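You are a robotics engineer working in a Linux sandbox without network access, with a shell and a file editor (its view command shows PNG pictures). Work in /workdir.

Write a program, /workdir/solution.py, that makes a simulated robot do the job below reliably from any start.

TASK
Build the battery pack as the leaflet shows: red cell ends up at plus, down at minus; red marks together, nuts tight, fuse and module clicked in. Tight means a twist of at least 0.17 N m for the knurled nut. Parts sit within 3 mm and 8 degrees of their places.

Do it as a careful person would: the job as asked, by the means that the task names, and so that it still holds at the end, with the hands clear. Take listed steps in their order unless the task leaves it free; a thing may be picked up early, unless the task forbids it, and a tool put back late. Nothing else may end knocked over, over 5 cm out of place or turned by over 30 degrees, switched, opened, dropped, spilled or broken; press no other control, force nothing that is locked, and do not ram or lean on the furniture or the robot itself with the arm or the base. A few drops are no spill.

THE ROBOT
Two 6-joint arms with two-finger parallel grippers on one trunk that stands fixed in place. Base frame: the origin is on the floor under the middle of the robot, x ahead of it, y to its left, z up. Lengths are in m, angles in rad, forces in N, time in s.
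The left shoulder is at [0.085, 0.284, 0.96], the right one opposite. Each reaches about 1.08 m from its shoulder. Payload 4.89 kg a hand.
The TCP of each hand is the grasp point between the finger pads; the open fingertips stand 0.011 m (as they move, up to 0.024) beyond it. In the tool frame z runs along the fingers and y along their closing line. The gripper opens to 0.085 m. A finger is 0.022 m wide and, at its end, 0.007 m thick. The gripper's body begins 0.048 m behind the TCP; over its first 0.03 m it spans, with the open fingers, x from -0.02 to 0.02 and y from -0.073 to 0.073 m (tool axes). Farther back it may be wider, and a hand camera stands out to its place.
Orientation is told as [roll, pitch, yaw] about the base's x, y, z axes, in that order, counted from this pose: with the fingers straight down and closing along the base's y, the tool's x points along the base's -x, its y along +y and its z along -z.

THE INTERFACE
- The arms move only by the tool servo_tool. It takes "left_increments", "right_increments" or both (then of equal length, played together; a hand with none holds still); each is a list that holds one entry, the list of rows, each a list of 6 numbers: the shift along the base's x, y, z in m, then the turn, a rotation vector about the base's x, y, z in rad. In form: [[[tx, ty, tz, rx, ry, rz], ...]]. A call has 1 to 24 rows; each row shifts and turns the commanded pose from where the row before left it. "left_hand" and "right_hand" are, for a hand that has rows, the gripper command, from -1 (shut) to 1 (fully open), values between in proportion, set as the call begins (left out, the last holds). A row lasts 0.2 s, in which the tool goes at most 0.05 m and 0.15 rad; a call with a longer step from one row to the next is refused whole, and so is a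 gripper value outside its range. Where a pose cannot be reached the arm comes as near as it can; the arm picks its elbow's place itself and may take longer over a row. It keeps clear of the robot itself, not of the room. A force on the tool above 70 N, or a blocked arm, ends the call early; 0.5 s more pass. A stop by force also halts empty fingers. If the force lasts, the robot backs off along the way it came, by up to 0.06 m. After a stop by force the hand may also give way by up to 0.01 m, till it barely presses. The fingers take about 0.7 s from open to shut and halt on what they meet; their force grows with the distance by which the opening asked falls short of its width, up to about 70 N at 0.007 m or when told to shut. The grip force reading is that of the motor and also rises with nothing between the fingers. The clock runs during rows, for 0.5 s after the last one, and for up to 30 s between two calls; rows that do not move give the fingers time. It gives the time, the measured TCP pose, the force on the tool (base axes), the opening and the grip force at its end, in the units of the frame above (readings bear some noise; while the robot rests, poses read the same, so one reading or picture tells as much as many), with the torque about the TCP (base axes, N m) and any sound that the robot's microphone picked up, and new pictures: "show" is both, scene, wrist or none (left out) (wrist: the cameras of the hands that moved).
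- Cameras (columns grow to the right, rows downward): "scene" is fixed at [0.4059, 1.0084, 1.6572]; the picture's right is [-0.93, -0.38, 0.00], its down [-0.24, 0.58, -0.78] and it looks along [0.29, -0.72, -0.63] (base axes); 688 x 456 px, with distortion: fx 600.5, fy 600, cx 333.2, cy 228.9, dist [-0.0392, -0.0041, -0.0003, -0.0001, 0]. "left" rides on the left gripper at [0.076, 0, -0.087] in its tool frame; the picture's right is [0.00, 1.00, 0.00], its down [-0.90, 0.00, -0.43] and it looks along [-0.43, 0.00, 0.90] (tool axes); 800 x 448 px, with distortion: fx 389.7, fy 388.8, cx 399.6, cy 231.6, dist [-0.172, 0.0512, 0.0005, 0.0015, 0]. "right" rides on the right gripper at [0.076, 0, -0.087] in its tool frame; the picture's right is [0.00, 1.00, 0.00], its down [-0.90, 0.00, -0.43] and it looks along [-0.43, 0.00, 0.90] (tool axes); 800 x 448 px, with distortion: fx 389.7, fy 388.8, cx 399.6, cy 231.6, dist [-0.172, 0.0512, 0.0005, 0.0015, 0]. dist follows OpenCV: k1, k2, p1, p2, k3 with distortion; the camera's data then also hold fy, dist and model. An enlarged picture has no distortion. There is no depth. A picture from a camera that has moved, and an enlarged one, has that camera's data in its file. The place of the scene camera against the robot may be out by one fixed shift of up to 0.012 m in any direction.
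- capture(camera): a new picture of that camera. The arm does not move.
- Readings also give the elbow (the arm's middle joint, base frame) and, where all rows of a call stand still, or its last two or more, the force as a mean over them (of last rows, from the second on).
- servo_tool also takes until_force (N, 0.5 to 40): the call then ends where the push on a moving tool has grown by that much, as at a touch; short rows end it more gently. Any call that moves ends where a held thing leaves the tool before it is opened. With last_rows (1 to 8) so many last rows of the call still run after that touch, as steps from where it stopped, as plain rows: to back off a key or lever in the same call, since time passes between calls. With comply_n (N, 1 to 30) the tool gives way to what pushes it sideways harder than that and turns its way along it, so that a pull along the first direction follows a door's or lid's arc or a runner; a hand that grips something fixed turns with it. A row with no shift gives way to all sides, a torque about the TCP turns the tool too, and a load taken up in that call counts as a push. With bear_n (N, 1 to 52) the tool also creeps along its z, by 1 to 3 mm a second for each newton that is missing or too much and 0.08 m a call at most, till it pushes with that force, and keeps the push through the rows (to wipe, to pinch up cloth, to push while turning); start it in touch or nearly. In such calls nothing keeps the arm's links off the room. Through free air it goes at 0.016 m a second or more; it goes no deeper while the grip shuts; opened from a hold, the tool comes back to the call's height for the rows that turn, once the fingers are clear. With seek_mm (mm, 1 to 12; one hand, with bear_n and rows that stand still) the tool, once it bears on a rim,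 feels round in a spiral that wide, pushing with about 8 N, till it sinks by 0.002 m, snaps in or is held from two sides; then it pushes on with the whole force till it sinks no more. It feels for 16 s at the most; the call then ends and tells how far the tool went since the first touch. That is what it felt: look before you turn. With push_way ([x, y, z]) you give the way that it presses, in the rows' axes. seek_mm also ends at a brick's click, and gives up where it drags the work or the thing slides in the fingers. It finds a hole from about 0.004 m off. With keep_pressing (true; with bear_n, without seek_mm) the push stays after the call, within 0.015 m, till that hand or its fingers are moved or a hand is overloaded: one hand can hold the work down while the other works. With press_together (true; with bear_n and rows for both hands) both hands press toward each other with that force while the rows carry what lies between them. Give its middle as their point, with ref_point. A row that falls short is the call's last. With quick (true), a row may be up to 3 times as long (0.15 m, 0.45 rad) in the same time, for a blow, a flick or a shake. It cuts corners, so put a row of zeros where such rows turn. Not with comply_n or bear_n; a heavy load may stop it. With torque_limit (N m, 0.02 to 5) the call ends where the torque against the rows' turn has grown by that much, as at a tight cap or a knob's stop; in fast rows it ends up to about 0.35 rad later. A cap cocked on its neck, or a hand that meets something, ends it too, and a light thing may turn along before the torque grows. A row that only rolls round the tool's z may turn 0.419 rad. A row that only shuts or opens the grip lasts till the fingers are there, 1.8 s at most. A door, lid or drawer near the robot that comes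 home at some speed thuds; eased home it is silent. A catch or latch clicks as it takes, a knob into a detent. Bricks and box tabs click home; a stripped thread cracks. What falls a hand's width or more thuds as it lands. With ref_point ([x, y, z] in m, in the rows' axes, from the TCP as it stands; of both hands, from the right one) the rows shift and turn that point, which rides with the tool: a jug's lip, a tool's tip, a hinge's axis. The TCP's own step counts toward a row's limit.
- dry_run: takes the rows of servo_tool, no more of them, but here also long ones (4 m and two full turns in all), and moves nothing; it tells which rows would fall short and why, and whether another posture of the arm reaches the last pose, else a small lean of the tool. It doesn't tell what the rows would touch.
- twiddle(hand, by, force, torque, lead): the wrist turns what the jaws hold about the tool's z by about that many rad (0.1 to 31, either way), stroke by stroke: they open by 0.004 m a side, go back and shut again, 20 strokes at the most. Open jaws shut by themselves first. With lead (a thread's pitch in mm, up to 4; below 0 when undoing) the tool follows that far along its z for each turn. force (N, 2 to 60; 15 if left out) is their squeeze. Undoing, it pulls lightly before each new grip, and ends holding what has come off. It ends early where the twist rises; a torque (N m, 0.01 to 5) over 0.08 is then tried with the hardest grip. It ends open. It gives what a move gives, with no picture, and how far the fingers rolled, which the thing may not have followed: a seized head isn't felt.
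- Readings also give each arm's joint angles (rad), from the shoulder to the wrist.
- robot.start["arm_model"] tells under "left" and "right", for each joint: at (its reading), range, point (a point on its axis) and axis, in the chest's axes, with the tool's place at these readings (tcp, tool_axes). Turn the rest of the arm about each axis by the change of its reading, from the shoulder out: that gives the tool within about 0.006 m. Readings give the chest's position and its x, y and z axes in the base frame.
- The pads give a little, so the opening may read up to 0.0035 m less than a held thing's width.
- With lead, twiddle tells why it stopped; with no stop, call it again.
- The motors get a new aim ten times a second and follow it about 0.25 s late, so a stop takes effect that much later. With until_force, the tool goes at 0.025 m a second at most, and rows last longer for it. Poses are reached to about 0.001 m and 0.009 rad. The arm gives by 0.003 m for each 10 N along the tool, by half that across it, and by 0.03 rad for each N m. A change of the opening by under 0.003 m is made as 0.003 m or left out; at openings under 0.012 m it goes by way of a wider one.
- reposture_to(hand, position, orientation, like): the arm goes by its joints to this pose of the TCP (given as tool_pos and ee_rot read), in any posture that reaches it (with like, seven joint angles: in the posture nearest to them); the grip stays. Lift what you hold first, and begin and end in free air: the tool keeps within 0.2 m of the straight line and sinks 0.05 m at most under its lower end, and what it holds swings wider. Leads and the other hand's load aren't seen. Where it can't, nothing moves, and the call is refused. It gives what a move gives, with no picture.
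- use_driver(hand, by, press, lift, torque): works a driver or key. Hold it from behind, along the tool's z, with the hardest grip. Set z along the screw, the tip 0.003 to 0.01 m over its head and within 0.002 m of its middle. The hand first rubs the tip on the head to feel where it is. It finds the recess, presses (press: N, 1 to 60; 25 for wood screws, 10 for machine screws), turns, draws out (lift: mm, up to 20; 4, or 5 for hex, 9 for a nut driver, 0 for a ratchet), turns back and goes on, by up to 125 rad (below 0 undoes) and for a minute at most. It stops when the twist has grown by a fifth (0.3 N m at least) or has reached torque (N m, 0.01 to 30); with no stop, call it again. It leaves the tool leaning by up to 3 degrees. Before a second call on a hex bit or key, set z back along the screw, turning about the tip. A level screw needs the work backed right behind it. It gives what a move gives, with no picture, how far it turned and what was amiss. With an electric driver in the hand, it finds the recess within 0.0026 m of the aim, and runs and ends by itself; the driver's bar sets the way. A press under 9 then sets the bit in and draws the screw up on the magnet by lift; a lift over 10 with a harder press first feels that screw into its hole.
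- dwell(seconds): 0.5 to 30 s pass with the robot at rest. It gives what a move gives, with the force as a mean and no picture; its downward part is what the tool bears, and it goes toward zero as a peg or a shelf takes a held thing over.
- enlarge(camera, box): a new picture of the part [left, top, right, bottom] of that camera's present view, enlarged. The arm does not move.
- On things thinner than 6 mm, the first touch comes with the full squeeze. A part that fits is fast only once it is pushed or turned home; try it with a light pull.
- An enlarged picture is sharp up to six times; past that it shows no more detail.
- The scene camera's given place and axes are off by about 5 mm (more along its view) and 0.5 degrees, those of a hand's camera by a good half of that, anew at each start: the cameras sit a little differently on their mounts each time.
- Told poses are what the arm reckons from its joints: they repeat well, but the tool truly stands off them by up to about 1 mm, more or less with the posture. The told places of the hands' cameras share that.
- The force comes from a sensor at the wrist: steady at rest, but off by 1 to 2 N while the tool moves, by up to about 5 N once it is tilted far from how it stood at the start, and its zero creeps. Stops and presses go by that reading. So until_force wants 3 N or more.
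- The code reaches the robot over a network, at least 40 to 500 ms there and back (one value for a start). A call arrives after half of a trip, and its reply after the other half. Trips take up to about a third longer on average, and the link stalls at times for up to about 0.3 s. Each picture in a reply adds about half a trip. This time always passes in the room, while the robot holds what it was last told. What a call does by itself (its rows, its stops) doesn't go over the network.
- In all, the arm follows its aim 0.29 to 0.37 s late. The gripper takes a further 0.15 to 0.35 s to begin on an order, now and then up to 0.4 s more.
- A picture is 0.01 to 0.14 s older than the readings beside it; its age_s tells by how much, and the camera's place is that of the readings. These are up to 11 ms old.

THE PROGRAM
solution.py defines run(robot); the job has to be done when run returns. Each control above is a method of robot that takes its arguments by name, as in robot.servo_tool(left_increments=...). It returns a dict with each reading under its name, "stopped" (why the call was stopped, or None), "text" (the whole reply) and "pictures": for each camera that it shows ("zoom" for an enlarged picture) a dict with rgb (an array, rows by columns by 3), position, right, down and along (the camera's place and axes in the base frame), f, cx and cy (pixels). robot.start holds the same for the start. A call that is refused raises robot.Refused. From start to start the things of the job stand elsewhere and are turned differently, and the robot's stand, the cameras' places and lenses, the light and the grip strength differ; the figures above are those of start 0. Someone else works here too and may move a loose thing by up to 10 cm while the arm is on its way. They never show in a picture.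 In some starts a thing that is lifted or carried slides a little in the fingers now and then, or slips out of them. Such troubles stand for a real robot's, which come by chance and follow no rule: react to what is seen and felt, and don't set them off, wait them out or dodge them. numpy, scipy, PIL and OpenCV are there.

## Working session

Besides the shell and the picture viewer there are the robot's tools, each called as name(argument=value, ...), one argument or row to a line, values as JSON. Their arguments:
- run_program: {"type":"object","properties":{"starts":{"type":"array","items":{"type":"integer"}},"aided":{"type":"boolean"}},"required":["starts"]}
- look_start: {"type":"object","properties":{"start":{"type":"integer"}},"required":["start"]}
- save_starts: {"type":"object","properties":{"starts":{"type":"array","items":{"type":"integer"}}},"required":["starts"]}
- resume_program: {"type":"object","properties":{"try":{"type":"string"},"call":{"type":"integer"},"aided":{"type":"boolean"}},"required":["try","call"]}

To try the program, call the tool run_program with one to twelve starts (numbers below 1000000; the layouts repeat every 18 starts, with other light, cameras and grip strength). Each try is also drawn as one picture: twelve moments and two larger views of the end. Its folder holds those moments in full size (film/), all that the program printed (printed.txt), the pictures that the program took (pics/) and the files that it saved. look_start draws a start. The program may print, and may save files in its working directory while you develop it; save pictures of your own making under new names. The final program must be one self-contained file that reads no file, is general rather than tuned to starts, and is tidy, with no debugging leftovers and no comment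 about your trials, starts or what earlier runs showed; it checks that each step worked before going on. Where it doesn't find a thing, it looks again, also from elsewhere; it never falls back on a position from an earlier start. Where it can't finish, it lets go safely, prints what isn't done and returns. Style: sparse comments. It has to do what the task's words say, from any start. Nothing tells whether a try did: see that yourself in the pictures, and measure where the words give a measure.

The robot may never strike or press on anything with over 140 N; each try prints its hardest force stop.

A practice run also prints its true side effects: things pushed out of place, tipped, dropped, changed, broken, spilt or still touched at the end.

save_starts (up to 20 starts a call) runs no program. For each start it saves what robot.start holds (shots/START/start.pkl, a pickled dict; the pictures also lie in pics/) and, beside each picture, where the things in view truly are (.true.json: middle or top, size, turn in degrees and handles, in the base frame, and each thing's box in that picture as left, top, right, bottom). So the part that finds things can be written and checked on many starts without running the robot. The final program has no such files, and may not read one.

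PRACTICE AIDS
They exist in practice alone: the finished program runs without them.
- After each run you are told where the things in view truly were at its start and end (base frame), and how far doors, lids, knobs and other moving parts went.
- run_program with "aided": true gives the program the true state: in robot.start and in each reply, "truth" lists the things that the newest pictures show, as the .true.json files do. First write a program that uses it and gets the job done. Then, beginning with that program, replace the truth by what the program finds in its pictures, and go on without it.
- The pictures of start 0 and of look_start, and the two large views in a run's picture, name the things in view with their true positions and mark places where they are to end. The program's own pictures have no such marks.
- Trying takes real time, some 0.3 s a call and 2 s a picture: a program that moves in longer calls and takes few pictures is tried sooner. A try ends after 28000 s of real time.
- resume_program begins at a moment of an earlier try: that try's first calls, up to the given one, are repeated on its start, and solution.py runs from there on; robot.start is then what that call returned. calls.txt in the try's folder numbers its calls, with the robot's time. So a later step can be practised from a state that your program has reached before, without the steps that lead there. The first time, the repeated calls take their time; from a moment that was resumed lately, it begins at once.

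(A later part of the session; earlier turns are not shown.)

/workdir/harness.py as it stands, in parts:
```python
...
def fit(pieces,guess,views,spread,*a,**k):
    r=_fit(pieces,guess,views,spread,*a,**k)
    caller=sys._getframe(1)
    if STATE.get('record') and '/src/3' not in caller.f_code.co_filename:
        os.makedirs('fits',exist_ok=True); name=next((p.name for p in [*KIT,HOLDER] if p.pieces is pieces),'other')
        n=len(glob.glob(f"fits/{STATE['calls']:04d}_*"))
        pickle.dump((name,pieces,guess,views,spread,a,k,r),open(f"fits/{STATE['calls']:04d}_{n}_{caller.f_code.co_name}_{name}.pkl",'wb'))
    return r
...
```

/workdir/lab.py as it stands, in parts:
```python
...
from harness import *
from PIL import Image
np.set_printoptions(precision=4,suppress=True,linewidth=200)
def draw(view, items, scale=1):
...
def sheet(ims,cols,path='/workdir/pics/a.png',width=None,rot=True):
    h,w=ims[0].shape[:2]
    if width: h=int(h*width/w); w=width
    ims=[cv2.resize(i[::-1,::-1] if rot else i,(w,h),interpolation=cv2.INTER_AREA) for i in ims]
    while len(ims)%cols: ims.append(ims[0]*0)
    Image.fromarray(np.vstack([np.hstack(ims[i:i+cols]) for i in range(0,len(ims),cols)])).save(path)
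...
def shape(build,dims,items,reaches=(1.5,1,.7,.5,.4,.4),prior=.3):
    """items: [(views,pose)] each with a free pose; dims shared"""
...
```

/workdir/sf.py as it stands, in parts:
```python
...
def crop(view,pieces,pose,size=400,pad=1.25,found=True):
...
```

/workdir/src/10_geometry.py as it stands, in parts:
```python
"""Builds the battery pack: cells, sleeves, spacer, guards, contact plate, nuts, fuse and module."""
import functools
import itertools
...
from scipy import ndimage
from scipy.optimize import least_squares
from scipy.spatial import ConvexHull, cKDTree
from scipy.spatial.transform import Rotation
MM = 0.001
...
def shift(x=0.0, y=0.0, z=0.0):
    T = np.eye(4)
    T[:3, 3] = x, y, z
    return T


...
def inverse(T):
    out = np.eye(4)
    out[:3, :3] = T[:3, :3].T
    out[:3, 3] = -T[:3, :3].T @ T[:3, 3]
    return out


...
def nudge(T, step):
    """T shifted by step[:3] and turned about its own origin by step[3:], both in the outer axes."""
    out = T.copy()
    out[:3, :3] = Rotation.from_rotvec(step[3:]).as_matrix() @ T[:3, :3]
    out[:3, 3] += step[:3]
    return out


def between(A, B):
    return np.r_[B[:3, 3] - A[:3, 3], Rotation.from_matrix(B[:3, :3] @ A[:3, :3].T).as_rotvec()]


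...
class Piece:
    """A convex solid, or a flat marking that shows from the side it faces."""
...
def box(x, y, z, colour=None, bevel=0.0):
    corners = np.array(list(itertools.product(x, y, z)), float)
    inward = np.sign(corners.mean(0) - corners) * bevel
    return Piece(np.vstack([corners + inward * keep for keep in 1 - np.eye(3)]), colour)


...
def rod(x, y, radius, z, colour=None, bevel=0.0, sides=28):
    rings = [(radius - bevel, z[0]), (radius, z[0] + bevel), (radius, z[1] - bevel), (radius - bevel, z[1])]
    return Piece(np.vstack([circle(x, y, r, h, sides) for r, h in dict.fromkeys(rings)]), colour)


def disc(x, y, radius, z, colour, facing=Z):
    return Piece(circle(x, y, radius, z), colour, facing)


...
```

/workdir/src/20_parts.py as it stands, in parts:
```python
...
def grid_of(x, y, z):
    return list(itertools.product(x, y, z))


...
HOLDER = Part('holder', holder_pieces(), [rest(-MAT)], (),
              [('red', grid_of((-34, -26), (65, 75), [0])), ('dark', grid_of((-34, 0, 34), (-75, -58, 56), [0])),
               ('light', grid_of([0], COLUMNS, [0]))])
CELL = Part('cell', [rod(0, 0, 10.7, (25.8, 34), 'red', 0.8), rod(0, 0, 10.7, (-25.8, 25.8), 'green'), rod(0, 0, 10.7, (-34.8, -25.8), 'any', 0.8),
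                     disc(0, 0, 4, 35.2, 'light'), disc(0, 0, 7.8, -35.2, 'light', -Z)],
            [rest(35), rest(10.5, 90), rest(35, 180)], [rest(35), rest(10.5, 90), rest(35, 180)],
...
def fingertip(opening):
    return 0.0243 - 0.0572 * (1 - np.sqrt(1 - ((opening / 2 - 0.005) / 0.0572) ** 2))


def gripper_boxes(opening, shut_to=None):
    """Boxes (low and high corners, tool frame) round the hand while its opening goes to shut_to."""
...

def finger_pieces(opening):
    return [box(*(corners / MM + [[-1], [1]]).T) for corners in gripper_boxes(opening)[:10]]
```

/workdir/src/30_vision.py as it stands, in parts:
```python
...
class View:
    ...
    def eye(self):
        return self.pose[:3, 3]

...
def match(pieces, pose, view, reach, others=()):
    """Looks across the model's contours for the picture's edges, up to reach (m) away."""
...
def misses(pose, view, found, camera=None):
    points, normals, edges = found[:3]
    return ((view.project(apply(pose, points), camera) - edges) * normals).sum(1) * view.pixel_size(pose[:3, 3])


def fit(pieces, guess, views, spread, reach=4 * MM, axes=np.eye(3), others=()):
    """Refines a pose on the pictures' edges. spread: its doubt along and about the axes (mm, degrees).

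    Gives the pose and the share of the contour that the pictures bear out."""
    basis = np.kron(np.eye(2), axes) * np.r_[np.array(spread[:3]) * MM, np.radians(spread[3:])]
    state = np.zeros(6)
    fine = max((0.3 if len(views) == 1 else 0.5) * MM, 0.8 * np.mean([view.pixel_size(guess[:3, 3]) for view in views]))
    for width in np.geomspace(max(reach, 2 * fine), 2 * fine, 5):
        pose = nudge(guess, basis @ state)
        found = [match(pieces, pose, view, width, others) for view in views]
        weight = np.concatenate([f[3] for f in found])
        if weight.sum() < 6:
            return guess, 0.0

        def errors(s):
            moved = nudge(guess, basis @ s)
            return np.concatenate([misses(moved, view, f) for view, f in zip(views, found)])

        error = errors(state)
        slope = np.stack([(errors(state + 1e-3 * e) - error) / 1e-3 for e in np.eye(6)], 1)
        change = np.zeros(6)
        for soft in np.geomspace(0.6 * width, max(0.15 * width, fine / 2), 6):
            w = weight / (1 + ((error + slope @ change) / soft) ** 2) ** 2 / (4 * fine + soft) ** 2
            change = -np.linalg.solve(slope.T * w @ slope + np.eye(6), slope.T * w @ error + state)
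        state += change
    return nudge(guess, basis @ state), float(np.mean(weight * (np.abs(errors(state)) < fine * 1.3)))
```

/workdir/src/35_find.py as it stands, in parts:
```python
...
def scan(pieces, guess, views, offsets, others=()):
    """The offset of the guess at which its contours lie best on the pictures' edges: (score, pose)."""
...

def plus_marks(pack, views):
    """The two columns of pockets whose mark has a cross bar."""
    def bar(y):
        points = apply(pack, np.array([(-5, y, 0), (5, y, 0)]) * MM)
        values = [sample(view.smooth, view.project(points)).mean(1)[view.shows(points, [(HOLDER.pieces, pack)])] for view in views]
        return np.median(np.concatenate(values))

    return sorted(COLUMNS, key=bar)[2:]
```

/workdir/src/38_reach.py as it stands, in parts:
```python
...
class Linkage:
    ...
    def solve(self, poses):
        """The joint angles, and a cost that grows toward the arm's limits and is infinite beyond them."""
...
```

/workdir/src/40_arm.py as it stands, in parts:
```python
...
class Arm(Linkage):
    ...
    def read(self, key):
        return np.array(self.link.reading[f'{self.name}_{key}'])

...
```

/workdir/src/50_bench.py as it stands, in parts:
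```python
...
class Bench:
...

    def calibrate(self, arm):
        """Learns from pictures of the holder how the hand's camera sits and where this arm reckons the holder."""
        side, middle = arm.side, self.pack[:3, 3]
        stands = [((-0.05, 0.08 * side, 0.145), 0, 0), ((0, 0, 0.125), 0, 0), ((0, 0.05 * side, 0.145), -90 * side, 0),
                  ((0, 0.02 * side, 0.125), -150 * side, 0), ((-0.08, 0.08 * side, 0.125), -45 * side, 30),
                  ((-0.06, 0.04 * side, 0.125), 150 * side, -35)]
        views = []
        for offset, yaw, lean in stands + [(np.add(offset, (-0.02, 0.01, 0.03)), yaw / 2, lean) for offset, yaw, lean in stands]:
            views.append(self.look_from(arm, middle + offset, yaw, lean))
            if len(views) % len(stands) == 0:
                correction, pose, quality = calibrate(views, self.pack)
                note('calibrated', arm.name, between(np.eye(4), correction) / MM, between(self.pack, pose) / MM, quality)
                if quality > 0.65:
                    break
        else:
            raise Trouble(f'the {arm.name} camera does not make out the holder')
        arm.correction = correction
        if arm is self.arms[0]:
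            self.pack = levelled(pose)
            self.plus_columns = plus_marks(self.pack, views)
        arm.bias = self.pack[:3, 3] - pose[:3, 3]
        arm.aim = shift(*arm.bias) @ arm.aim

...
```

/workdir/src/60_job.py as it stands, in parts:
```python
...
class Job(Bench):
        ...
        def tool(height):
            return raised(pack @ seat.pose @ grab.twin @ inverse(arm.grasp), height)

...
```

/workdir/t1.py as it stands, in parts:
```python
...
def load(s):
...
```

View /workdir/pics/a.png

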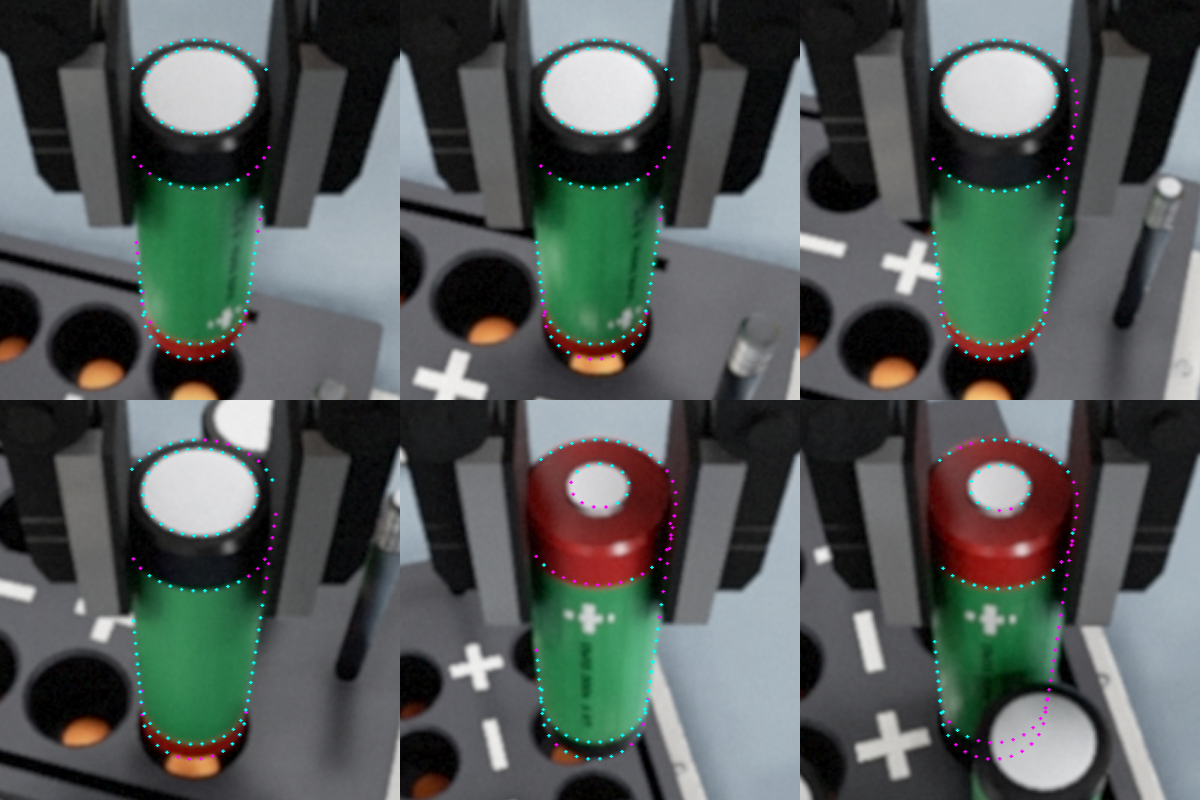

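```bash
cd /workdir && cat > t9.py <<'E'
from lab import *
from sf import crop
def pads(x=11,a=42.6,b=49.6,z0=-26.5,z1=11):
    return [Piece([(x,s*y,z) for y in (a,b) for z in (z0,z1)],'any',X) for s in (1,-1)]
items=[]; ims=[]
try: data=pickle.load(open('/tmp/cal.pkl','rb'))
except Exception:
    data=[]
    for s in (0,2,3,5,6,8,12,13,16,17):
        d=pickle.load(open(f'runs/006_start{s}/out.pkl','rb'))
        for hand in HANDS:
            vs=[];tools=[]
            for h,pic,pose in d['cal']:
                if h==hand:
                    T=np.eye(4); T[:3,3]=pose[0]; T[:3,:3]=pose[1]
                    vs.append(View(pic,np.eye(4),[(finger_pieces(.085),T)])); tools.append(T)
            H=shift(*d['H'][:2],.778)
            c,p,q=calibrate(vs,H)
            print(s,hand,len(vs),between(np.eye(4),c)/MM,between(H,p)/MM,round(q,2))
            data.append((s,hand,vs,tools,c,p,H))
    pickle.dump(data,open('/tmp/cal.pkl','wb'))
for s,hand,vs,tools,c,p,H in data[:8]:
    v=vs[0]; v.blockers=[]
    for k in (0,1): ims.append(crop(v,pads()[k:k+1],tools[0],300,1.6))
sheet(ims,4)
E
python3 t9.py
```

```text
Traceback (most recent call last):
  File "/workdir/t9.py", line 22, in <module>
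    for s,hand,vs,tools,c,p,H in data[:8]:
                                 ~~~~^^^^
KeyError: slice(None, 8, None)
```

View /workdir/pics/a.png

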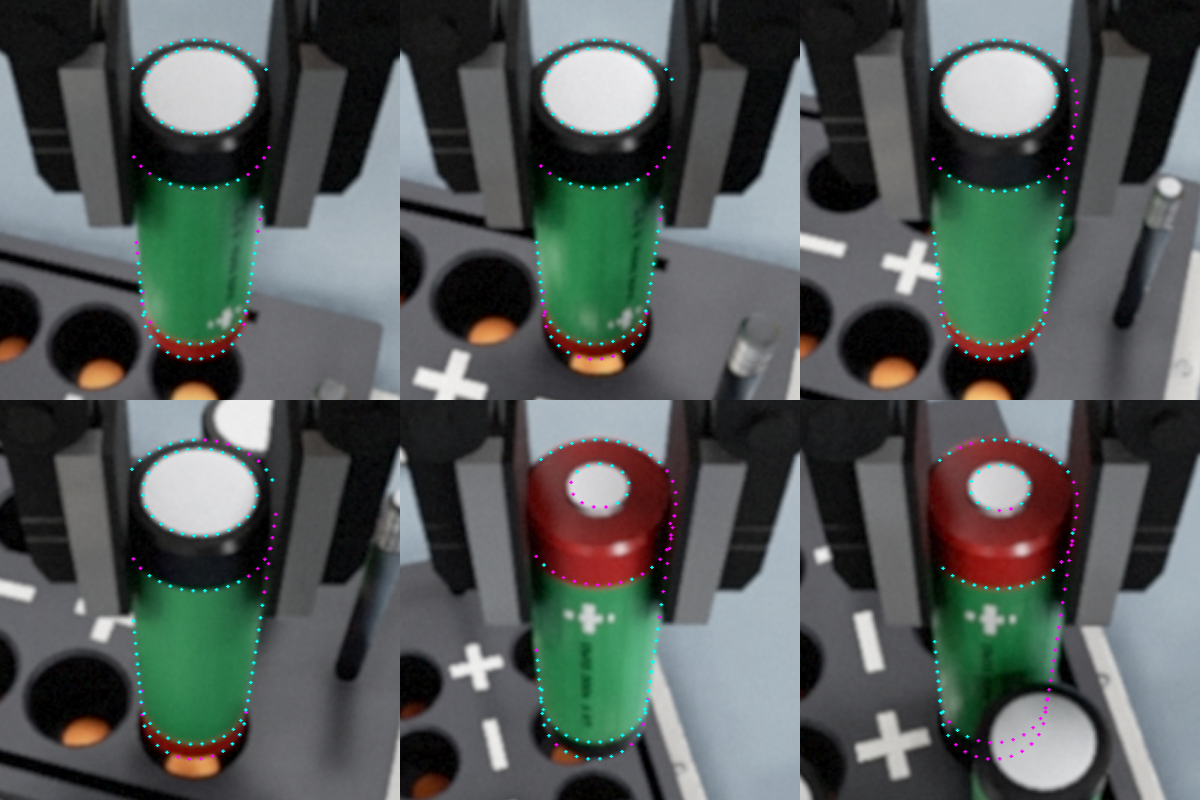

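```bash
cd /workdir && sed -i 's#/tmp/cal.pkl#/tmp/cal_pads.pkl#g' t9.py && python3 t9.py
```

```text
0 left 5 [ 1.4305  1.9673 -4.8686 -2.8679  2.9057  4.0613] [-0.6536 -0.7457  0.2552  0.3548  0.0145 -1.6728] 0.91
0 right 5 [ 2.9297 -2.5359  0.438  -5.2306  0.2655 -2.1366] [ 0.4497 -1.6681 -2.3624  0.1316  1.7831 -5.3581] 0.87
2 left 5 [ 1.77   -0.4261 -1.9934 -3.1319 -0.1689  6.8742] [-0.1245 -1.3946  0.6826 -0.073  -0.4187 -1.6816] 0.91
2 right 5 [ 0.7145 -0.8179  1.3726  0.5696 -3.915   1.4677] [ 0.4456 -0.5474 -0.6463  0.0086  0.1453  2.2528] 0.92
3 left 5 [-3.2813 -1.1377  0.6383 -1.1021 -4.9499 -3.1494] [ 0.191   0.8722 -0.8107  0.0093  1.1102  1.9483] 0.9
3 right 5 [-0.9483 -1.8058 -2.8151 -3.4422  8.5116 -1.9033] [ 0.7332  0.9188 -1.2844  1.7453  0.0345 -1.4306] 0.89
5 left 5 [ 0.978  -1.4457  0.5354  2.2374  2.389   1.9877] [ 1.3062  0.343   1.1631  0.939  -0.5095 -1.1039] 0.89
5 right 5 [-0.2244 -2.1819  2.6911 -0.6064 -2.5832  3.6773] [-0.3195  0.6297 -0.1727 -0.1891 -1.5615  0.912 ] 0.9
6 left 5 [-1.8165 -1.3172 -2.9107  4.3873  1.4545  1.0759] [-0.0211  0.3405  0.5207  0.3247 -0.5208  2.1675] 0.88
6 right 5 [ 1.2074 -1.2386  0.1845  5.3806  0.2221 -1.2762] [-0.1404 -0.2217  0.2136  0.2317 -0.1101  1.3995] 0.89
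8 left 5 [ 0.2165 -0.6491 -1.1468 -4.0574  0.3768 -9.0502] [ 0.3078 -1.1198  0.3579 -0.0328 -0.6432 -2.4739] 0.91
8 right 5 [ 2.2345 -0.9557 -3.8476 -0.4602  1.1442 -2.658 ] [ 1.3121  0.5853 -0.0229  1.5581 -1.3886  1.1056] 0.9
12 left 5 [ 2.3065 -0.8517  0.3574 -4.7366  2.8614  4.2299] [ 0.7326  0.2024 -0.1361  1.3918  0.1853 -1.3245] 0.87
12 right 5 [ 3.073   1.7598 -2.7266  1.4588  0.2758 -6.3479] [ 0.0761  1.1467  0.3154  0.1446 -0.0738  0.4308] 0.82
13 left 5 [1.2357 1.7231 3.3557 0.1708 1.611  7.1924] [-1.8505  0.0063 -0.8663  0.362   0.8153  0.7245] 0.86
13 right 5 [ 1.3775 -1.5906  4.5067 -3.708  -2.7151  4.0353] [-0.4471 -1.5627 -0.8726  0.1297  0.1599 -4.3474] 0.88
16 left 5 [ 1.8939  0.8754 -0.5348 -0.7984 -3.5264 -1.73  ] [-0.361   1.3156  0.3319  1.3548  0.0127 -0.9055] 0.82
16 right 5 [-1.171   0.0905 -4.2731  0.8529 -1.3597 -0.2914] [-1.2761  0.1995  0.2282  0.1969  0.1383  1.0138] 0.88
17 left 5 [ 1.0726  2.1341 -1.5046 -2.2495 -0.4559 -1.5529] [ 0.5795 -1.3869  0.8955 -0.0829 -0.4029 -0.7108] 0.92
17 right 5 [-0.3581  0.7206  4.5485  0.3234  1.306   1.035 ] [ 0.9936  0.2437 -0.1888 -0.0531 -1.1201 -0.4574] 0.91
```

View /workdir/pics/a.png

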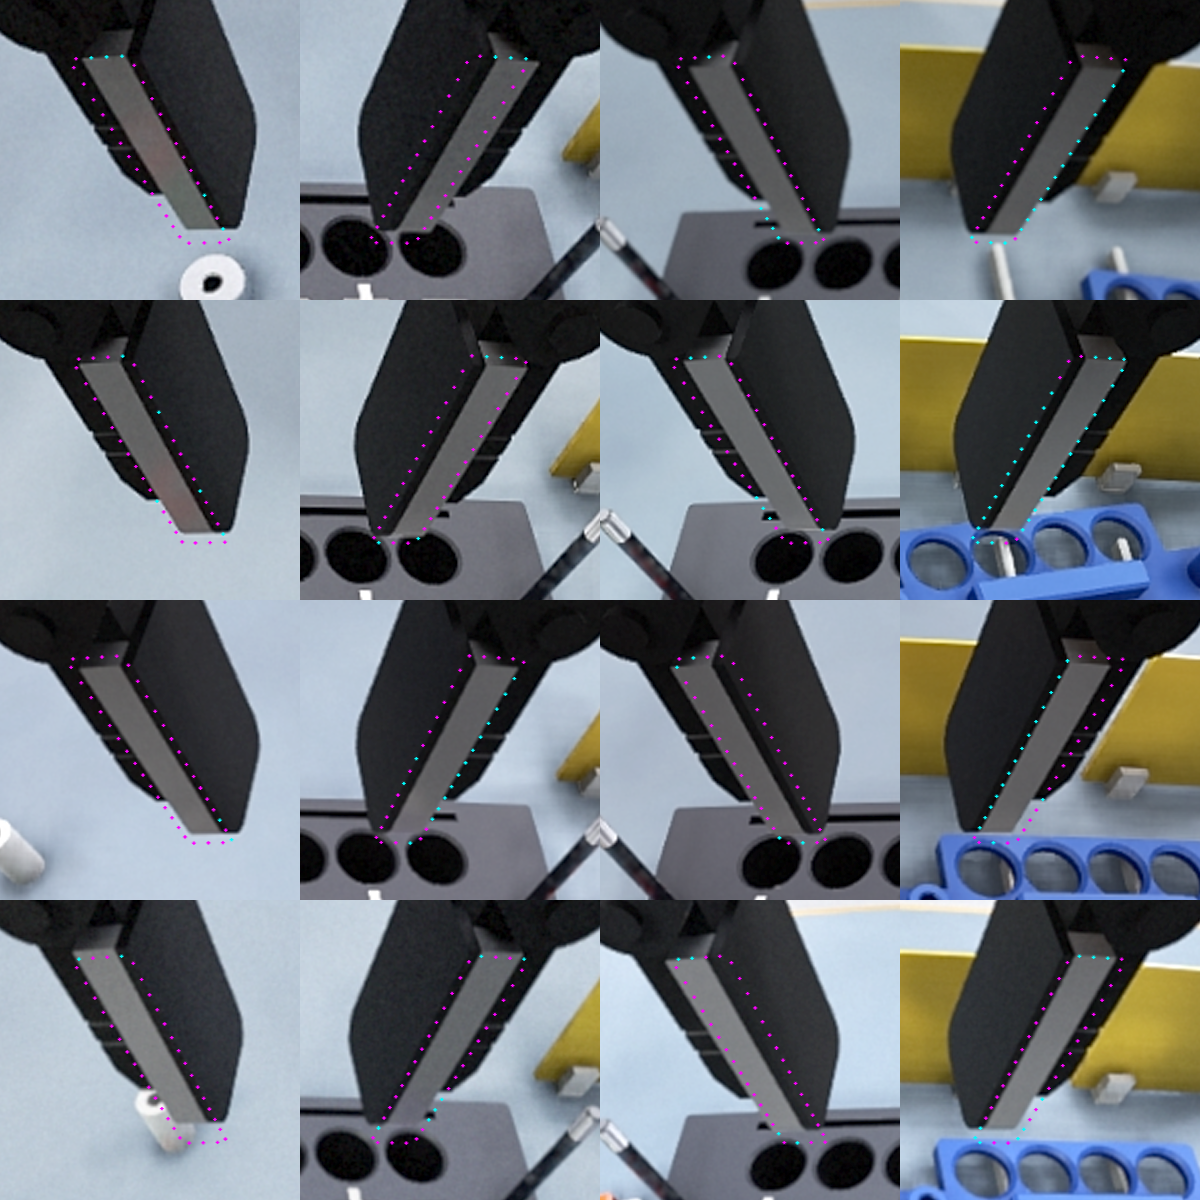

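```bash
cd /workdir && cat > t10.py <<'E'
from lab import *
from sf import crop
data=pickle.load(open('/tmp/cal_pads.pkl','rb'))
def pads(x=11,a=43.6,b=49.3,z0=-26.2,z1=8.8,t=0):
    return [Piece([(x,s*(y+t*(z>0)),z) for y in (a,b) for z in (z0,z1)],'light',X) for s in (1,-1)]
items=[]
for s,hand,vs,tools,c,p,H in data:
    vv=[]
    for v,T in zip(vs[:3],tools):
        v.blockers=[]; v.pose=inverse(T)@v.pose; vv.append(v)
    pose,q=fit(pads(),np.eye(4),vv,(2,2,2,.5,.5,.5),2.5*MM)
    items.append((vv,pose))
dims=dict(a=43.6,b=49.3,z0=-26.2,z1=8.8,t=0)
import io,contextlib
with contextlib.redirect_stdout(io.StringIO()): dims,poses=shape(pads,dims,items,(1,.7,.5,.5),prior=1)
print(dims)
o=[]
for (vv,_),p in zip(items,poses):
    pose,q=fit(pads(**dims),np.eye(4),vv,(2,2,2,.5,.5,.5),2.5*MM); o.append(between(np.eye(4),pose)/MM); print(o[-1],round(q,2))
print(np.mean(o,0),np.std(o,0))
sheet([crop(vv[0],pads(**dims)[k:k+1],p,300,1.6) for (vv,_),p in list(zip(items,poses))[8:12] for k in (0,1)],4)
E
python3 t10.py
```

```text
{'a': np.float64(44.239804357106614), 'b': np.float64(49.37632880522104), 'z0': np.float64(-25.25999397145133), 'z1': np.float64(9.693262810663748), 't': np.float64(-0.14094153479867336)}
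[ 0.2943 -1.3663 -0.2564 -0.2696  0.1571  0.5804] 0.67
[-0.4122 -0.6971  0.2925 -0.2009  0.0233  0.4571] 0.59
[ 0.4149 -0.4796 -0.2358  0.0302  0.0686  0.1476] 0.78
[-0.4499 -0.5924 -0.4184  0.1264  0.3115  0.0608] 0.65
[-0.0527  0.4227  0.1796  0.4858 -0.0503 -0.41  ] 0.6
[-0.1102  1.2562 -0.1156  0.1322  0.1867 -0.3902] 0.65
[-0.5826  0.3375 -0.2848  0.2112  0.283  -0.2232] 0.78
[ 0.0409  1.0843 -0.3096  0.2558  0.2396 -0.3522] 0.66
[ 1.1143  0.0743 -0.1374  0.1566 -0.1195 -0.225 ] 0.6
[-0.2832 -0.5984 -0.3001 -0.0914  0.224   0.2522] 0.66
[ 0.6609 -0.4236 -0.1879  0.2077 -0.0245  0.0593] 0.7
[-0.9689 -0.8104 -0.337   0.0418  0.3314  0.1656] 0.68
[-0.3666 -0.1545 -0.6055 -0.0533  0.3229 -0.0076] 0.69
[ 0.1058  1.3398 -0.4369  0.3744  0.1542 -0.634 ] 0.7
[ 1.1069 -0.3428 -0.6912 -0.0527  0.1322  0.1052] 0.7
[ 0.4268 -1.1763  0.0477 -0.3115 -0.0302  0.5409] 0.57
[ 0.4044  0.9831 -0.3916  0.2416  0.047  -0.572 ] 0.56
[ 1.1682  0.2059 -0.8115 -0.2176  0.1728  0.139 ] 0.74
[-0.6576 -0.7444  0.0342 -0.072   0.1698  0.2929] 0.52
[-0.8505 -0.0444 -0.2952  0.0684  0.3954  0.0316] 0.8
[ 0.0501 -0.0863 -0.2631  0.0532  0.1497  0.0009] [0.6273 0.7719 0.2661 0.2089 0.14   0.3428]
```

View /workdir/pics/a.png

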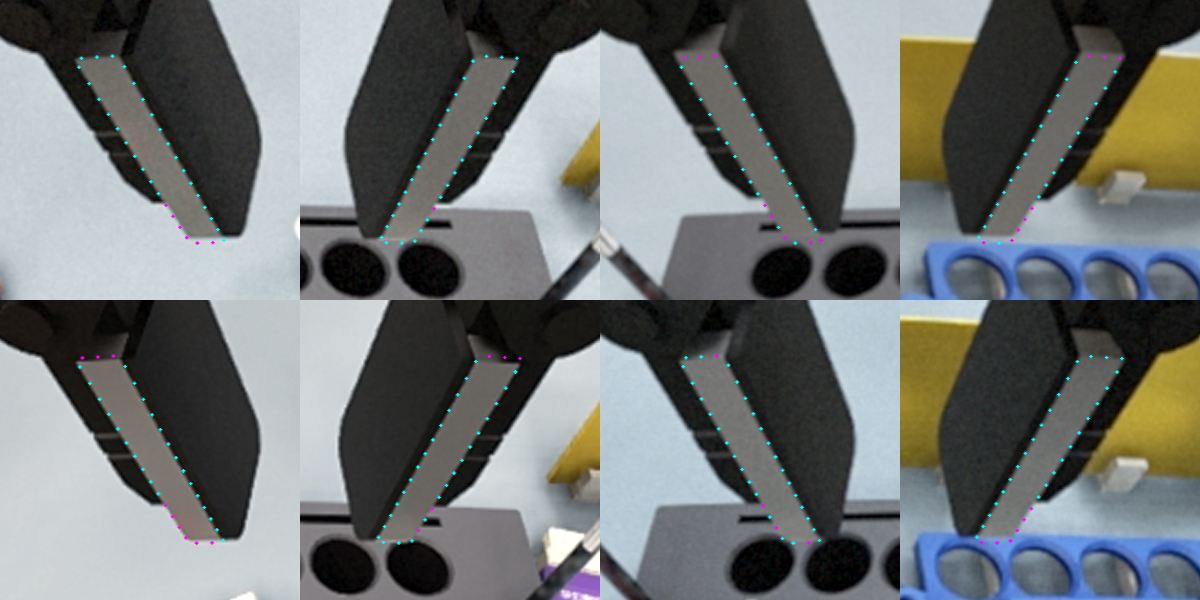

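```bash
cd /workdir && sed -i "s/'light',X/'any',X/; s/a=43.6,b=49.3,z0=-26.2,z1=8.8,t=0/a=44.2,b=49.35,z0=-25.3,z1=8.7,t=-.1/g" t10.py && python3 t10.py
```

```text
{'a': np.float64(44.437899502308454), 'b': np.float64(49.577512621210175), 'z0': np.float64(-24.80179432171167), 'z1': np.float64(9.301053181316679), 't': np.float64(-0.08035836357444248)}
[-0.0151 -1.3798 -0.4325 -0.2417  0.1221  0.5582] 0.79
[ 0.2043  0.0132 -0.3279  0.0044  0.1002 -0.0288] 0.57
[ 0.1077 -0.4907 -0.2847  0.0756  0.0562  0.2437] 0.91
[-0.7432 -0.5881 -0.5186  0.1099  0.4642 -0.0067] 0.78
[-0.367   0.4459  0.0463  0.4738 -0.0394 -0.4931] 0.73
[-0.4164  1.2567 -0.3199  0.2193  0.154  -0.5334] 0.75
[-0.8729  0.3578 -0.1306  0.052   0.1785 -0.1817] 0.88
[-0.267   1.0974 -0.5783  0.1447  0.2199 -0.4294] 0.8
[ 0.751   0.107  -0.8306 -0.4648  0.0656  0.3392] 0.77
[-0.5836 -0.5887 -0.2011 -0.1886  0.1702  0.3208] 0.75
[ 0.3546 -0.4357 -0.3597  0.4214 -0.0033  0.0367] 0.8
[-0.761  -0.4399  0.0232  0.0394  0.0809  0.0124] 0.51
[-0.6512 -0.1518 -0.5216 -0.2984  0.2654  0.2278] 0.87
[-0.2063  1.3623 -0.4699  0.1343  0.1008 -0.4494] 0.78
[ 0.8198 -0.3443 -0.5392 -0.1328 -0.0206  0.284 ] 0.82
[ 0.1373 -1.1953 -0.0845 -0.1997  0.0225  0.6102] 0.71
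[ 0.1246  0.9514 -0.3694  0.2569 -0.0841 -0.5414] 0.67
[ 0.8609  0.1911 -0.899   0.2318  0.1629 -0.3913] 0.83
[-1.0166 -0.7617 -0.5197 -0.0898  0.2041  0.4685] 0.64
[-1.1493 -0.0469 -0.4169  0.2126  0.3381 -0.0528] 0.93
[-0.1845 -0.032  -0.3867  0.038   0.1279 -0.0003] [0.5893 0.7507 0.2397 0.2358 0.129  0.3682]
```

```bash
cd /workdir && python3 - <<'E'
import re
p='src/20_parts.py'; s=open(p).read()
s=s.replace('''def finger_pieces(opening):
    return [box(*(corners / MM + [[-1], [1]]).T) for corners in gripper_boxes(opening)[:10]]
''','''def finger_pieces(opening):
    return [box(*(corners / MM + [[-0.7], [0.7]]).T) for corners in gripper_boxes(opening)[:10]]


def finger_strips(opening):
    """The grey flanks of the fingertips, which face the hand's camera."""
    half, tip = opening / MM / 2, fingertip(opening) / MM
    return [Piece(grid_of([10.8], (side * (half + 1.8), side * (half + 6.95)), (tip - 35.4, tip - 1.3)), 'any', X) for side in (1, -1)]
''')
s=s.replace("disc(0, 0, 4, 35.2, 'light'), disc(0, 0, 7.8, -35.2, 'light', -Z)]","rod(0, 0, 4.1, (34, 35.1), 'light'), disc(0, 0, 7.8, -35.2, 'light', -Z)]")
open(p,'w').write(s)

p='src/35_find.py'; s=open(p).read()
a=s.index('def calibrate('); b=s.index('def plus_marks')
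s=s[:a]+'''def track(pieces, guess, views, spread, axes=np.eye(3), others=()):
    """Like fit, after a search along the first two axes, as wide as one and a half times their spread."""
    offsets = np.array(grid_of(*[np.linspace(-1.5, 1.5, 2 * int(min(4 * s, 12)) + 1) * s * MM for s in spread[:2]], [0])) @ axes.T
    return fit(pieces, scan(pieces, guess, views, offsets, others)[1], views, spread, 1.8 * MM, axes, others)


def calibrate(views, pack, opening):
    """The camera's offset from its told place, from pictures of the holder and the fingers: (offset, holder pose, quality)."""
    prior = np.r_[np.full(3, 3 * MM), np.full(3, 0.006), np.full(3, 0.02), 0.0002, 0.0002, 0.05, np.tile([0.0005] * 3 + [0.002] * 3, len(views))]
    strips, tools = finger_strips(opening), [view.blockers[0][1] for view in views]
    bare = [copy.copy(view) for view in views]
    for view in bare:
        view.blockers = []

    def unpack(s):
        steps = (s * prior).reshape(-1, 6)
        pose = nudge(pack, steps[1])
        return nudge(np.eye(4), steps[0]), pose, [nudge(pose, step) for step in steps[2:]]

    state = np.zeros(len(prior))
    holders = [fit(HOLDER.pieces, pack, [view], (6, 6, 4, 0.5, 0.5, 3), 8 * MM)[0] for view in views]
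    fingers = [track(strips, tool, [view], (5, 5, 4, 0.5, 0.5, 0.5), tool[:3, :3])[0] for tool, view in zip(tools, bare)]
    for reach in (1.2 * MM, 1.0 * MM, 0.8 * MM):
        found = ([match(HOLDER.pieces, pose, view, reach) for pose, view in zip(holders, views)]
                 + [match(strips, pose, view, reach) for pose, view in zip(fingers, bare)])

        def errors(s):
            offset, _, poses = unpack(s)
            return np.concatenate([misses(pose, view, f, view.told @ offset) * f[3] / MM
                                   for pose, view, f in zip(poses + tools, views * 2, found)] + [s])

        state = least_squares(errors, state, loss='soft_l1', f_scale=0.3, max_nfev=12).x
        (offset, pose, holders), fingers = unpack(state), tools
        for view in views + bare:
            view.pose = view.told @ offset
    return offset, pose, float(np.mean(np.abs(errors(state)) < 0.5))


'''+s[b:]
open(p,'w').write(s)
p='src/10_geometry.py'; s=open(p).read(); s=s.replace('import functools','import copy\nimport functools'); open(p,'w').write(s)
p='src/50_bench.py'; s=open(p).read(); s=s.replace('calibrate(views, self.pack)','calibrate(views, self.pack, arm.opening * MM)'); open(p,'w').write(s)
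E
cat > t11.py <<'E'
from lab import *
data=pickle.load(open('/tmp/cal_pads.pkl','rb')); o=[];hs=[]
for s,hand,vs,tools,c0,p0,H in data:
    for v in vs: v.pose=v.told.copy()
    t=time.time(); c,p,q=calibrate(vs,H,.0852); t=time.time()-t
    vv=[]
    for v,T in zip(vs,tools):
        v=copy.copy(v); v.blockers=[]; v.pose=inverse(T)@v.pose; vv.append(v)
    pose,q2=fit(finger_strips(.0852),np.eye(4),vv,(2,2,2,.5,.5,.5),1.5*MM)
    o.append(between(np.eye(4),c)/MM); hs.append(between(H,p)/MM)
    print(s,hand[0],o[-1].round(1),hs[-1][:3].round(1),round(q,2),round(q2,2),(between(np.eye(4),pose)[:3]/MM).round(2),round(t,1))
print(np.mean(o,0),np.std(o,0),np.mean(hs,0),np.std(hs,0))
E
python3 t11.py
```

```text
0 l [ 3.   1.7 -3.9 -2.7 -0.5  0.4] [-0.2 -0.6 -0.7] 0.89 0.69 [-0.05 -0.2   0.05] 1.3
0 r [ 3.5 -1.6 -1.5 -5.4 -1.1 -5.9] [ 0.3 -1.7 -0.2] 0.88 0.63 [-0.44 -0.1   0.21] 1.1
2 l [ 1.8 -0.6 -0.9 -1.9  1.6  2. ] [ 0.3 -1.2 -0.4] 0.91 0.88 [ 0.2   0.02 -0.14] 1.1
2 r [ 1.4 -0.9  0.9 -0.4 -5.7  0.7] [ 0.2 -0.5 -0.1] 0.92 0.72 [-0.22  0.05  0.25] 1.0
3 l [-4.1 -0.6  0.5  0.9 -2.5 -0.6] [ 0.2  0.7 -0.9] 0.9 0.81 [ 0.22  0.25 -0.23] 1.1
3 r [-1.1 -2.7 -3.5 -5.2  6.4 -0.8] [ 0.3  0.1 -0.8] 0.89 0.68 [-0.38 -0.09  0.5 ] 1.2
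5 l [ 0.4 -2.6  1.3  0.1  3.  -0.9] [1.1 0.2 0.3] 0.9 0.85 [-0.13 -0.03 -0.29] 1.2
5 r [-1.7 -1.1  0.4 -1.4  0.3  5.1] [-0.3 -0.1  2.5] 0.91 0.69 [ 0.02 -0.02 -0.05] 1.1
6 l [-1.1 -1.7 -2.5  3.4 -0.8  1.1] [-0.   0.4  0.3] 0.89 0.69 [ 0.08 -0.2  -0.19] 1.2
6 r [ 1.4 -1.5  1.8  6.3 -0.6  0.1] [ 0.1 -0.1 -1.4] 0.89 0.59 [ 0.08 -0.   -0.2 ] 1.1
8 l [ 1.  -0.3 -0.4 -0.9 -1.5 -4.8] [ 0.4 -0.9 -0.5] 0.92 0.76 [ 0.1  -0.09 -0.11] 1.1
8 r [ 3.9 -1.9 -2.6  0.8 -3.5 -1.5] [ 0.8  0.6 -1.6] 0.89 0.56 [ 0.24 -0.26  0.05] 1.2
12 l [ 2.1 -1.5  0.7 -6.   3.2  0.9] [ 0.7  0.2 -0.6] 0.89 0.83 [-0.07 -0.03  0.01] 1.2
12 r [ 1.8  1.1 -1.3  1.7  1.3 -3.8] [ 0.6  0.8 -1.1] 0.85 0.77 [-0.03  0.21  0.18] 1.3
13 l [ 0.  -0.3 -1.1 -4.   1.1  7.6] [-4.6  2.3  2.8] 0.9 0.49 [-0.23  0.04 -0.08] 1.3
13 r [-1.8 -2.2  1.6 -5.5  1.8 -2.4] [-1.2 -3.5  1.8] 0.88 0.44 [-0.03  0.14 -0.15] 1.1
16 l [ 0.9  1.   0.7  0.5 -1.2 -4.2] [-0.1  0.9 -0.9] 0.85 0.65 [-0.16  0.38  0.05] 1.5
16 r [-2.6 -1.1 -3.1 -1.3 -0.1  0.8] [-0.7 -0.4 -0.8] 0.89 0.58 [-0.18  0.07  0.13] 1.1
17 l [ 1.7  0.9 -0.7 -3.4 -0.8 -3.6] [ 0.6 -0.9 -0.2] 0.91 0.65 [-0.14 -0.04  0.16] 1.2
17 r [ 3.3 -1.1 -0.3 -1.8 -1.1  2.5] [-2.3 -1.2  3.7] 0.91 0.55 [ 0.04 -0.02  0.06] 1.5
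[ 0.7085 -0.8661 -0.6975 -1.3132 -0.0265 -0.3702] [2.1206 1.2028 1.6905 3.0914 2.5364 3.2271] [-0.1963 -0.2435  0.0643  0.0068  0.0024  0.1247] [1.2413 1.1616 1.4354 0.0074 0.0072 2.5064]
```

```bash
cd /workdir && python3 - <<'E'
p='src/20_parts.py'; s=open(p).read()
s=s.replace("(tip - 35.4, tip - 1.3)), 'any', X)","(tip - 35.4, tip - 1.3)), 'light', X)")
open(p,'w').write(s)
p='src/35_find.py'; s=open(p).read()
a=s.index("    fingers = [track(strips"); b=s.index("        def errors(s):\n            offset, _, poses")
s=s[:a]+'''    for reach in (1.5 * MM, 1.0 * MM, 0.8 * MM):
        found = [match(HOLDER.pieces, pose, view, reach) for pose, view in zip(holders, views)]
        for tool, view in zip(tools, bare) if state.any() else ():
            found.append(match(strips, fit(strips, tool, [view], (2, 2, 2, 0.5, 0.5, 0.5), 2.5 * MM)[0], view, 0.8 * MM))

'''+s[b:]
s=s.replace("(offset, pose, holders), fingers = unpack(state), tools","offset, pose, holders = unpack(state)")
open(p,'w').write(s)
E
python3 t11.py
```

```text
0 l [ 2.9  2.  -4.9 -3.  -0.7  1.3] [-0.3 -0.4  0.3] 0.89 0.59 [ 0.02 -0.34 -0.24] 1.1
0 r [ 3.4 -0.6 -3.3 -4.7 -0.9 -6.8] [ 0.2 -1.8  1.8] 0.87 0.48 [-0.56 -0.09 -0.02] 1.0
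2 l [ 1.9  0.  -2.5 -2.4  1.   3.4] [ 0.1 -1.1  1.3] 0.91 0.67 [ 0.25 -0.06 -0.2 ] 1.0
2 r [ 1.3 -0.1 -0.5 -0.1 -5.3  0.3] [ 0.3 -0.5  1.4] 0.92 0.55 [-0.35 -0.02 -0.1 ] 1.0
3 l [-4.  -0.2 -0.7  0.4 -2.7 -0.7] [0.1 0.9 0.4] 0.9 0.73 [-0.07  0.1  -0.73] 0.9
3 r [-1.5 -1.6 -4.  -3.6  7.4 -1.6] [ 0.6  0.2 -0.1] 0.87 0.59 [ 0.07  0.49 -0.83] 1.1
5 l [ 0.6 -0.6 -2.6  0.1  2.6 -0.1] [1.1 0.4 4.5] 0.89 0.64 [-0.27  0.04 -0.19] 1.0
5 r [-1.5 -0.1 -2.4 -1.9  0.5  5.4] [-0.4  0.1  5.4] 0.9 0.53 [ 0.22  0.15 -0.01] 1.0
6 l [-1.4  0.3 -5.8  4.4  0.3  0.7] [-0.   0.4  3.8] 0.87 0.46 [-0.19 -0.41 -0.14] 0.9
6 r [ 1.2 -0.5 -0.6  6.2  0.3 -0.8] [-0.2 -0.2  1.2] 0.86 0.4 [ 0.17 -0.05 -0.05] 1.0
8 l [ 0.4  0.1 -1.9 -2.1  0.2 -7.3] [ 0.2 -0.9  1.1] 0.89 0.58 [ 0.28 -0.33 -0.27] 1.1
8 r [ 4.1  0.2 -6.4  1.  -4.2 -0.1] [1.  0.  2.7] 0.88 0.44 [-0.01 -0.26 -0.18] 1.1
12 l [ 2.6 -0.5 -1.2 -5.8  0.8  4.4] [0.6 0.3 1.4] 0.88 0.64 [-0.14 -0.01 -0.27] 1.1
12 r [  3.7  14.4 -28.7   2.2  -2.2  -4.2] [ 0.1  1.  29. ] 0.85 0.1 [ 0.04 -0.22  0.04] 1.0
13 l [  1.2  13.6 -21.6  -0.4   1.6   5.9] [-1.8  0.1 26.8] 0.9 0.16 [ 0.11  0.18 -0.11] 1.0
13 r [  0.2  13.7 -25.9  -2.7   0.3  -2.7] [-0.6 -2.  33. ] 0.89 0.18 [ 0.    0.35 -0.12] 1.0
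16 l [  1.9  30.5 -62.   -0.9  -3.8  -2.3] [-0.3  1.2 68.5] 0.86 0.03 [0.08 0.01 0.01] 1.4
16 r [-2.2  1.3 -6.9 -0.6 -0.6 -0.9] [-1.1 -0.6  3.4] 0.86 0.38 [0.02 0.06 0.04] 1.0
17 l [ 1.5  2.6 -4.5 -3.9 -1.1 -3. ] [ 0.2 -1.   3.9] 0.89 0.43 [-0.1  -0.25 -0.12] 1.2
17 r [ 0.5  2.8 -0.4 -0.4 -0.8  2.2] [0.8 0.1 5.4] 0.9 0.51 [ 0.2  -0.26  0.02] 1.0
[ 0.8414  3.8588 -9.3405 -0.905  -0.3624 -0.3397] [ 2.0715  7.8486 14.6253  2.8451  2.6385  3.4851] [ 0.0214 -0.1918  9.7667  0.0062  0.0012 -0.0125] [ 0.659   0.8401 16.703   0.0066  0.0069  2.1146]
```

```bash
cd /workdir && python3 - <<'E'
p='src/30_vision.py'; s=open(p).read()
a=s.index("        error = errors(state)\n"); b=s.index("    return nudge(guess, basis @ state), float")
s=s[:a]+'''        state = improved(errors, weight, state, np.geomspace(0.6 * width, max(0.15 * width, fine / 2), 6), 4 * fine)
'''+s[b:]
s=s.replace('''def fit(pieces, guess''','''def improved(errors, weight, state, softs, noise):
    """One robust Gauss-Newton step. The state is in units of its own doubt."""
    error, ones = errors(state), np.eye(len(state))
    slope = np.stack([(errors(state + 1e-3 * e) - error) / 1e-3 for e in ones], 1)
    change = 0 * state
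    for soft in softs:
        w = weight / (1 + ((error + slope @ change) / soft) ** 2) ** 2 / (noise + soft) ** 2
        change = -np.linalg.solve(slope.T * w @ slope + ones, slope.T * w @ error + state)
    return state + change


def fit(pieces, guess''')
open(p,'w').write(s)
p='src/35_find.py'; s=open(p).read()
a=s.index("        def errors(s):\n            offset, _, poses"); b=s.index("def plus_marks")
s=s[:a]+'''        def errors(s):
            offset, _, poses = unpack(s)
            return np.concatenate([misses(pose, view, f, view.told @ offset) for pose, view, f in zip(poses + tools, views * 2, found)])

        state = improved(errors, np.concatenate([f[3] for f in found]), state, np.geomspace(12 * MM, 0.4 * MM, 10), 0.3 * MM)
        offset, pose, holders = unpack(state)
        for view in views + bare:
            view.pose = view.told @ offset
    return offset, pose, float(np.mean(np.abs(errors(state)) < 0.5 * MM))


'''+s[b:]
open(p,'w').write(s)
p='src/10_geometry.py'; s=open(p).read(); s=s.replace('from scipy.optimize import least_squares\n',''); open(p,'w').write(s)
p='lab.py'; s=open(p).read(); s=s.replace('from PIL import Image','from PIL import Image\nfrom scipy.optimize import least_squares'); open(p,'w').write(s)
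E
python3 t11.py
```

```text
0 l [ 3.2  1.7 -3.8 -2.1 -2.   1.8] [-0.3 -0.7 -0.7] 0.85 0.61 [-0.1 -0.2  0.1] 0.5
0 r [ 3.6 -1.8 -1.2 -5.  -1.9 -4.8] [ 0.2 -1.6 -0.6] 0.75 0.52 [-0.24 -0.03  0.3 ] 0.4
2 l [ 2.  -0.5 -0.9 -1.4  0.6  3.3] [ 0.1 -1.3 -0.4] 0.86 0.73 [ 0.15 -0.04 -0.13] 0.4
2 r [ 1.3 -1.   0.8 -0.5 -5.2  0.5] [ 0.2 -0.5 -0.1] 0.83 0.62 [-0.14 -0.03  0.19] 0.4
3 l [-4.1 -0.6  0.4  0.6 -2.2 -0.3] [ 0.1  0.8 -0.6] 0.84 0.77 [-0.03  0.07  0.  ] 0.4
3 r [-1.7 -1.9 -2.6 -2.9  9.2 -0.4] [ 0.9  0.7 -1.4] 0.79 0.6 [-0.12  0.42  0.13] 0.4
5 l [ 0.6 -2.1  0.3  0.3  2.8  1.2] [1.  0.4 1.4] 0.81 0.74 [-0.19  0.01 -0.39] 0.4
5 r [-1.9 -1.9  2.1 -0.5  2.7  4.9] [-0.3  0.6  0.5] 0.76 0.61 [ 0.05  0.05 -0.01] 0.4
6 l [-1.2 -1.5 -2.3  4.8 -0.3  0.7] [ 0.   0.4 -0. ] 0.8 0.55 [-0.12 -0.2  -0.01] 0.4
6 r [ 1.4 -1.3  1.1  6.4 -0.2 -0.5] [-0.1 -0.  -0.7] 0.72 0.47 [ 0.14  0.04 -0.47] 0.4
8 l [ 0.8 -0.4 -0.5 -1.6 -1.2 -5.7] [ 0.3 -1.1 -0.3] 0.8 0.64 [ 0.19 -0.21 -0.17] 0.4
8 r [ 4.2 -0.8 -4.   1.2 -4.8 -1.2] [1.  0.5 0.1] 0.79 0.47 [-0.09 -0.2   0.07] 0.4
12 l [ 2.2 -1.4  0.6 -5.6  3.1  2.3] [ 0.7  0.2 -0.5] 0.79 0.69 [-0.08 -0.02 -0.13] 0.4
12 r [ 1.8  1.3 -2.   1.4  3.3 -1.9] [ 0.3  1.1 -0.5] 0.69 0.64 [0.03 0.31 0.01] 0.4
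13 l [ 2.5  2.4  2.6  0.6 -2.   5.7] [-1.7  0.1  0.2] 0.77 0.55 [-0.26 -0.24 -0.39] 0.4
13 r [ 1.3  0.6  3.4  1.1 -1.7 -2.2] [-0.6 -1.1  0.4] 0.72 0.36 [ 0.32 -0.06 -0.07] 0.4
16 l [ 1.2  1.5 -0.6  1.  -1.5 -0.4] [-0.5  1.2  0.5] 0.74 0.45 [-0.09  0.4  -0.67] 0.4
16 r [-2.2  0.2 -4.4  0.6  0.9  1.5] [-1.   0.1  0.5] 0.75 0.43 [ 0.01  0.05 -0.1 ] 0.4
17 l [ 1.9  0.8 -0.8 -4.7 -2.7 -3. ] [ 0.5 -1.1  0.1] 0.83 0.52 [-0.11 -0.08  0.08] 0.4
17 r [ 0.6  0.5  4.7  0.4 -1.   1.6] [ 0.7  0.3 -0.3] 0.79 0.65 [ 0.12 -0.12 -0.08] 0.4
[ 0.8811 -0.305  -0.3497 -0.2969 -0.2068  0.155 ] [2.0564 1.3182 2.3901 2.8761 3.1709 2.8064] [ 0.081  -0.0573 -0.1192  0.0025 -0.0004 -0.5752] [0.6714 0.8213 0.5991 0.0134 0.0154 2.2108]
```

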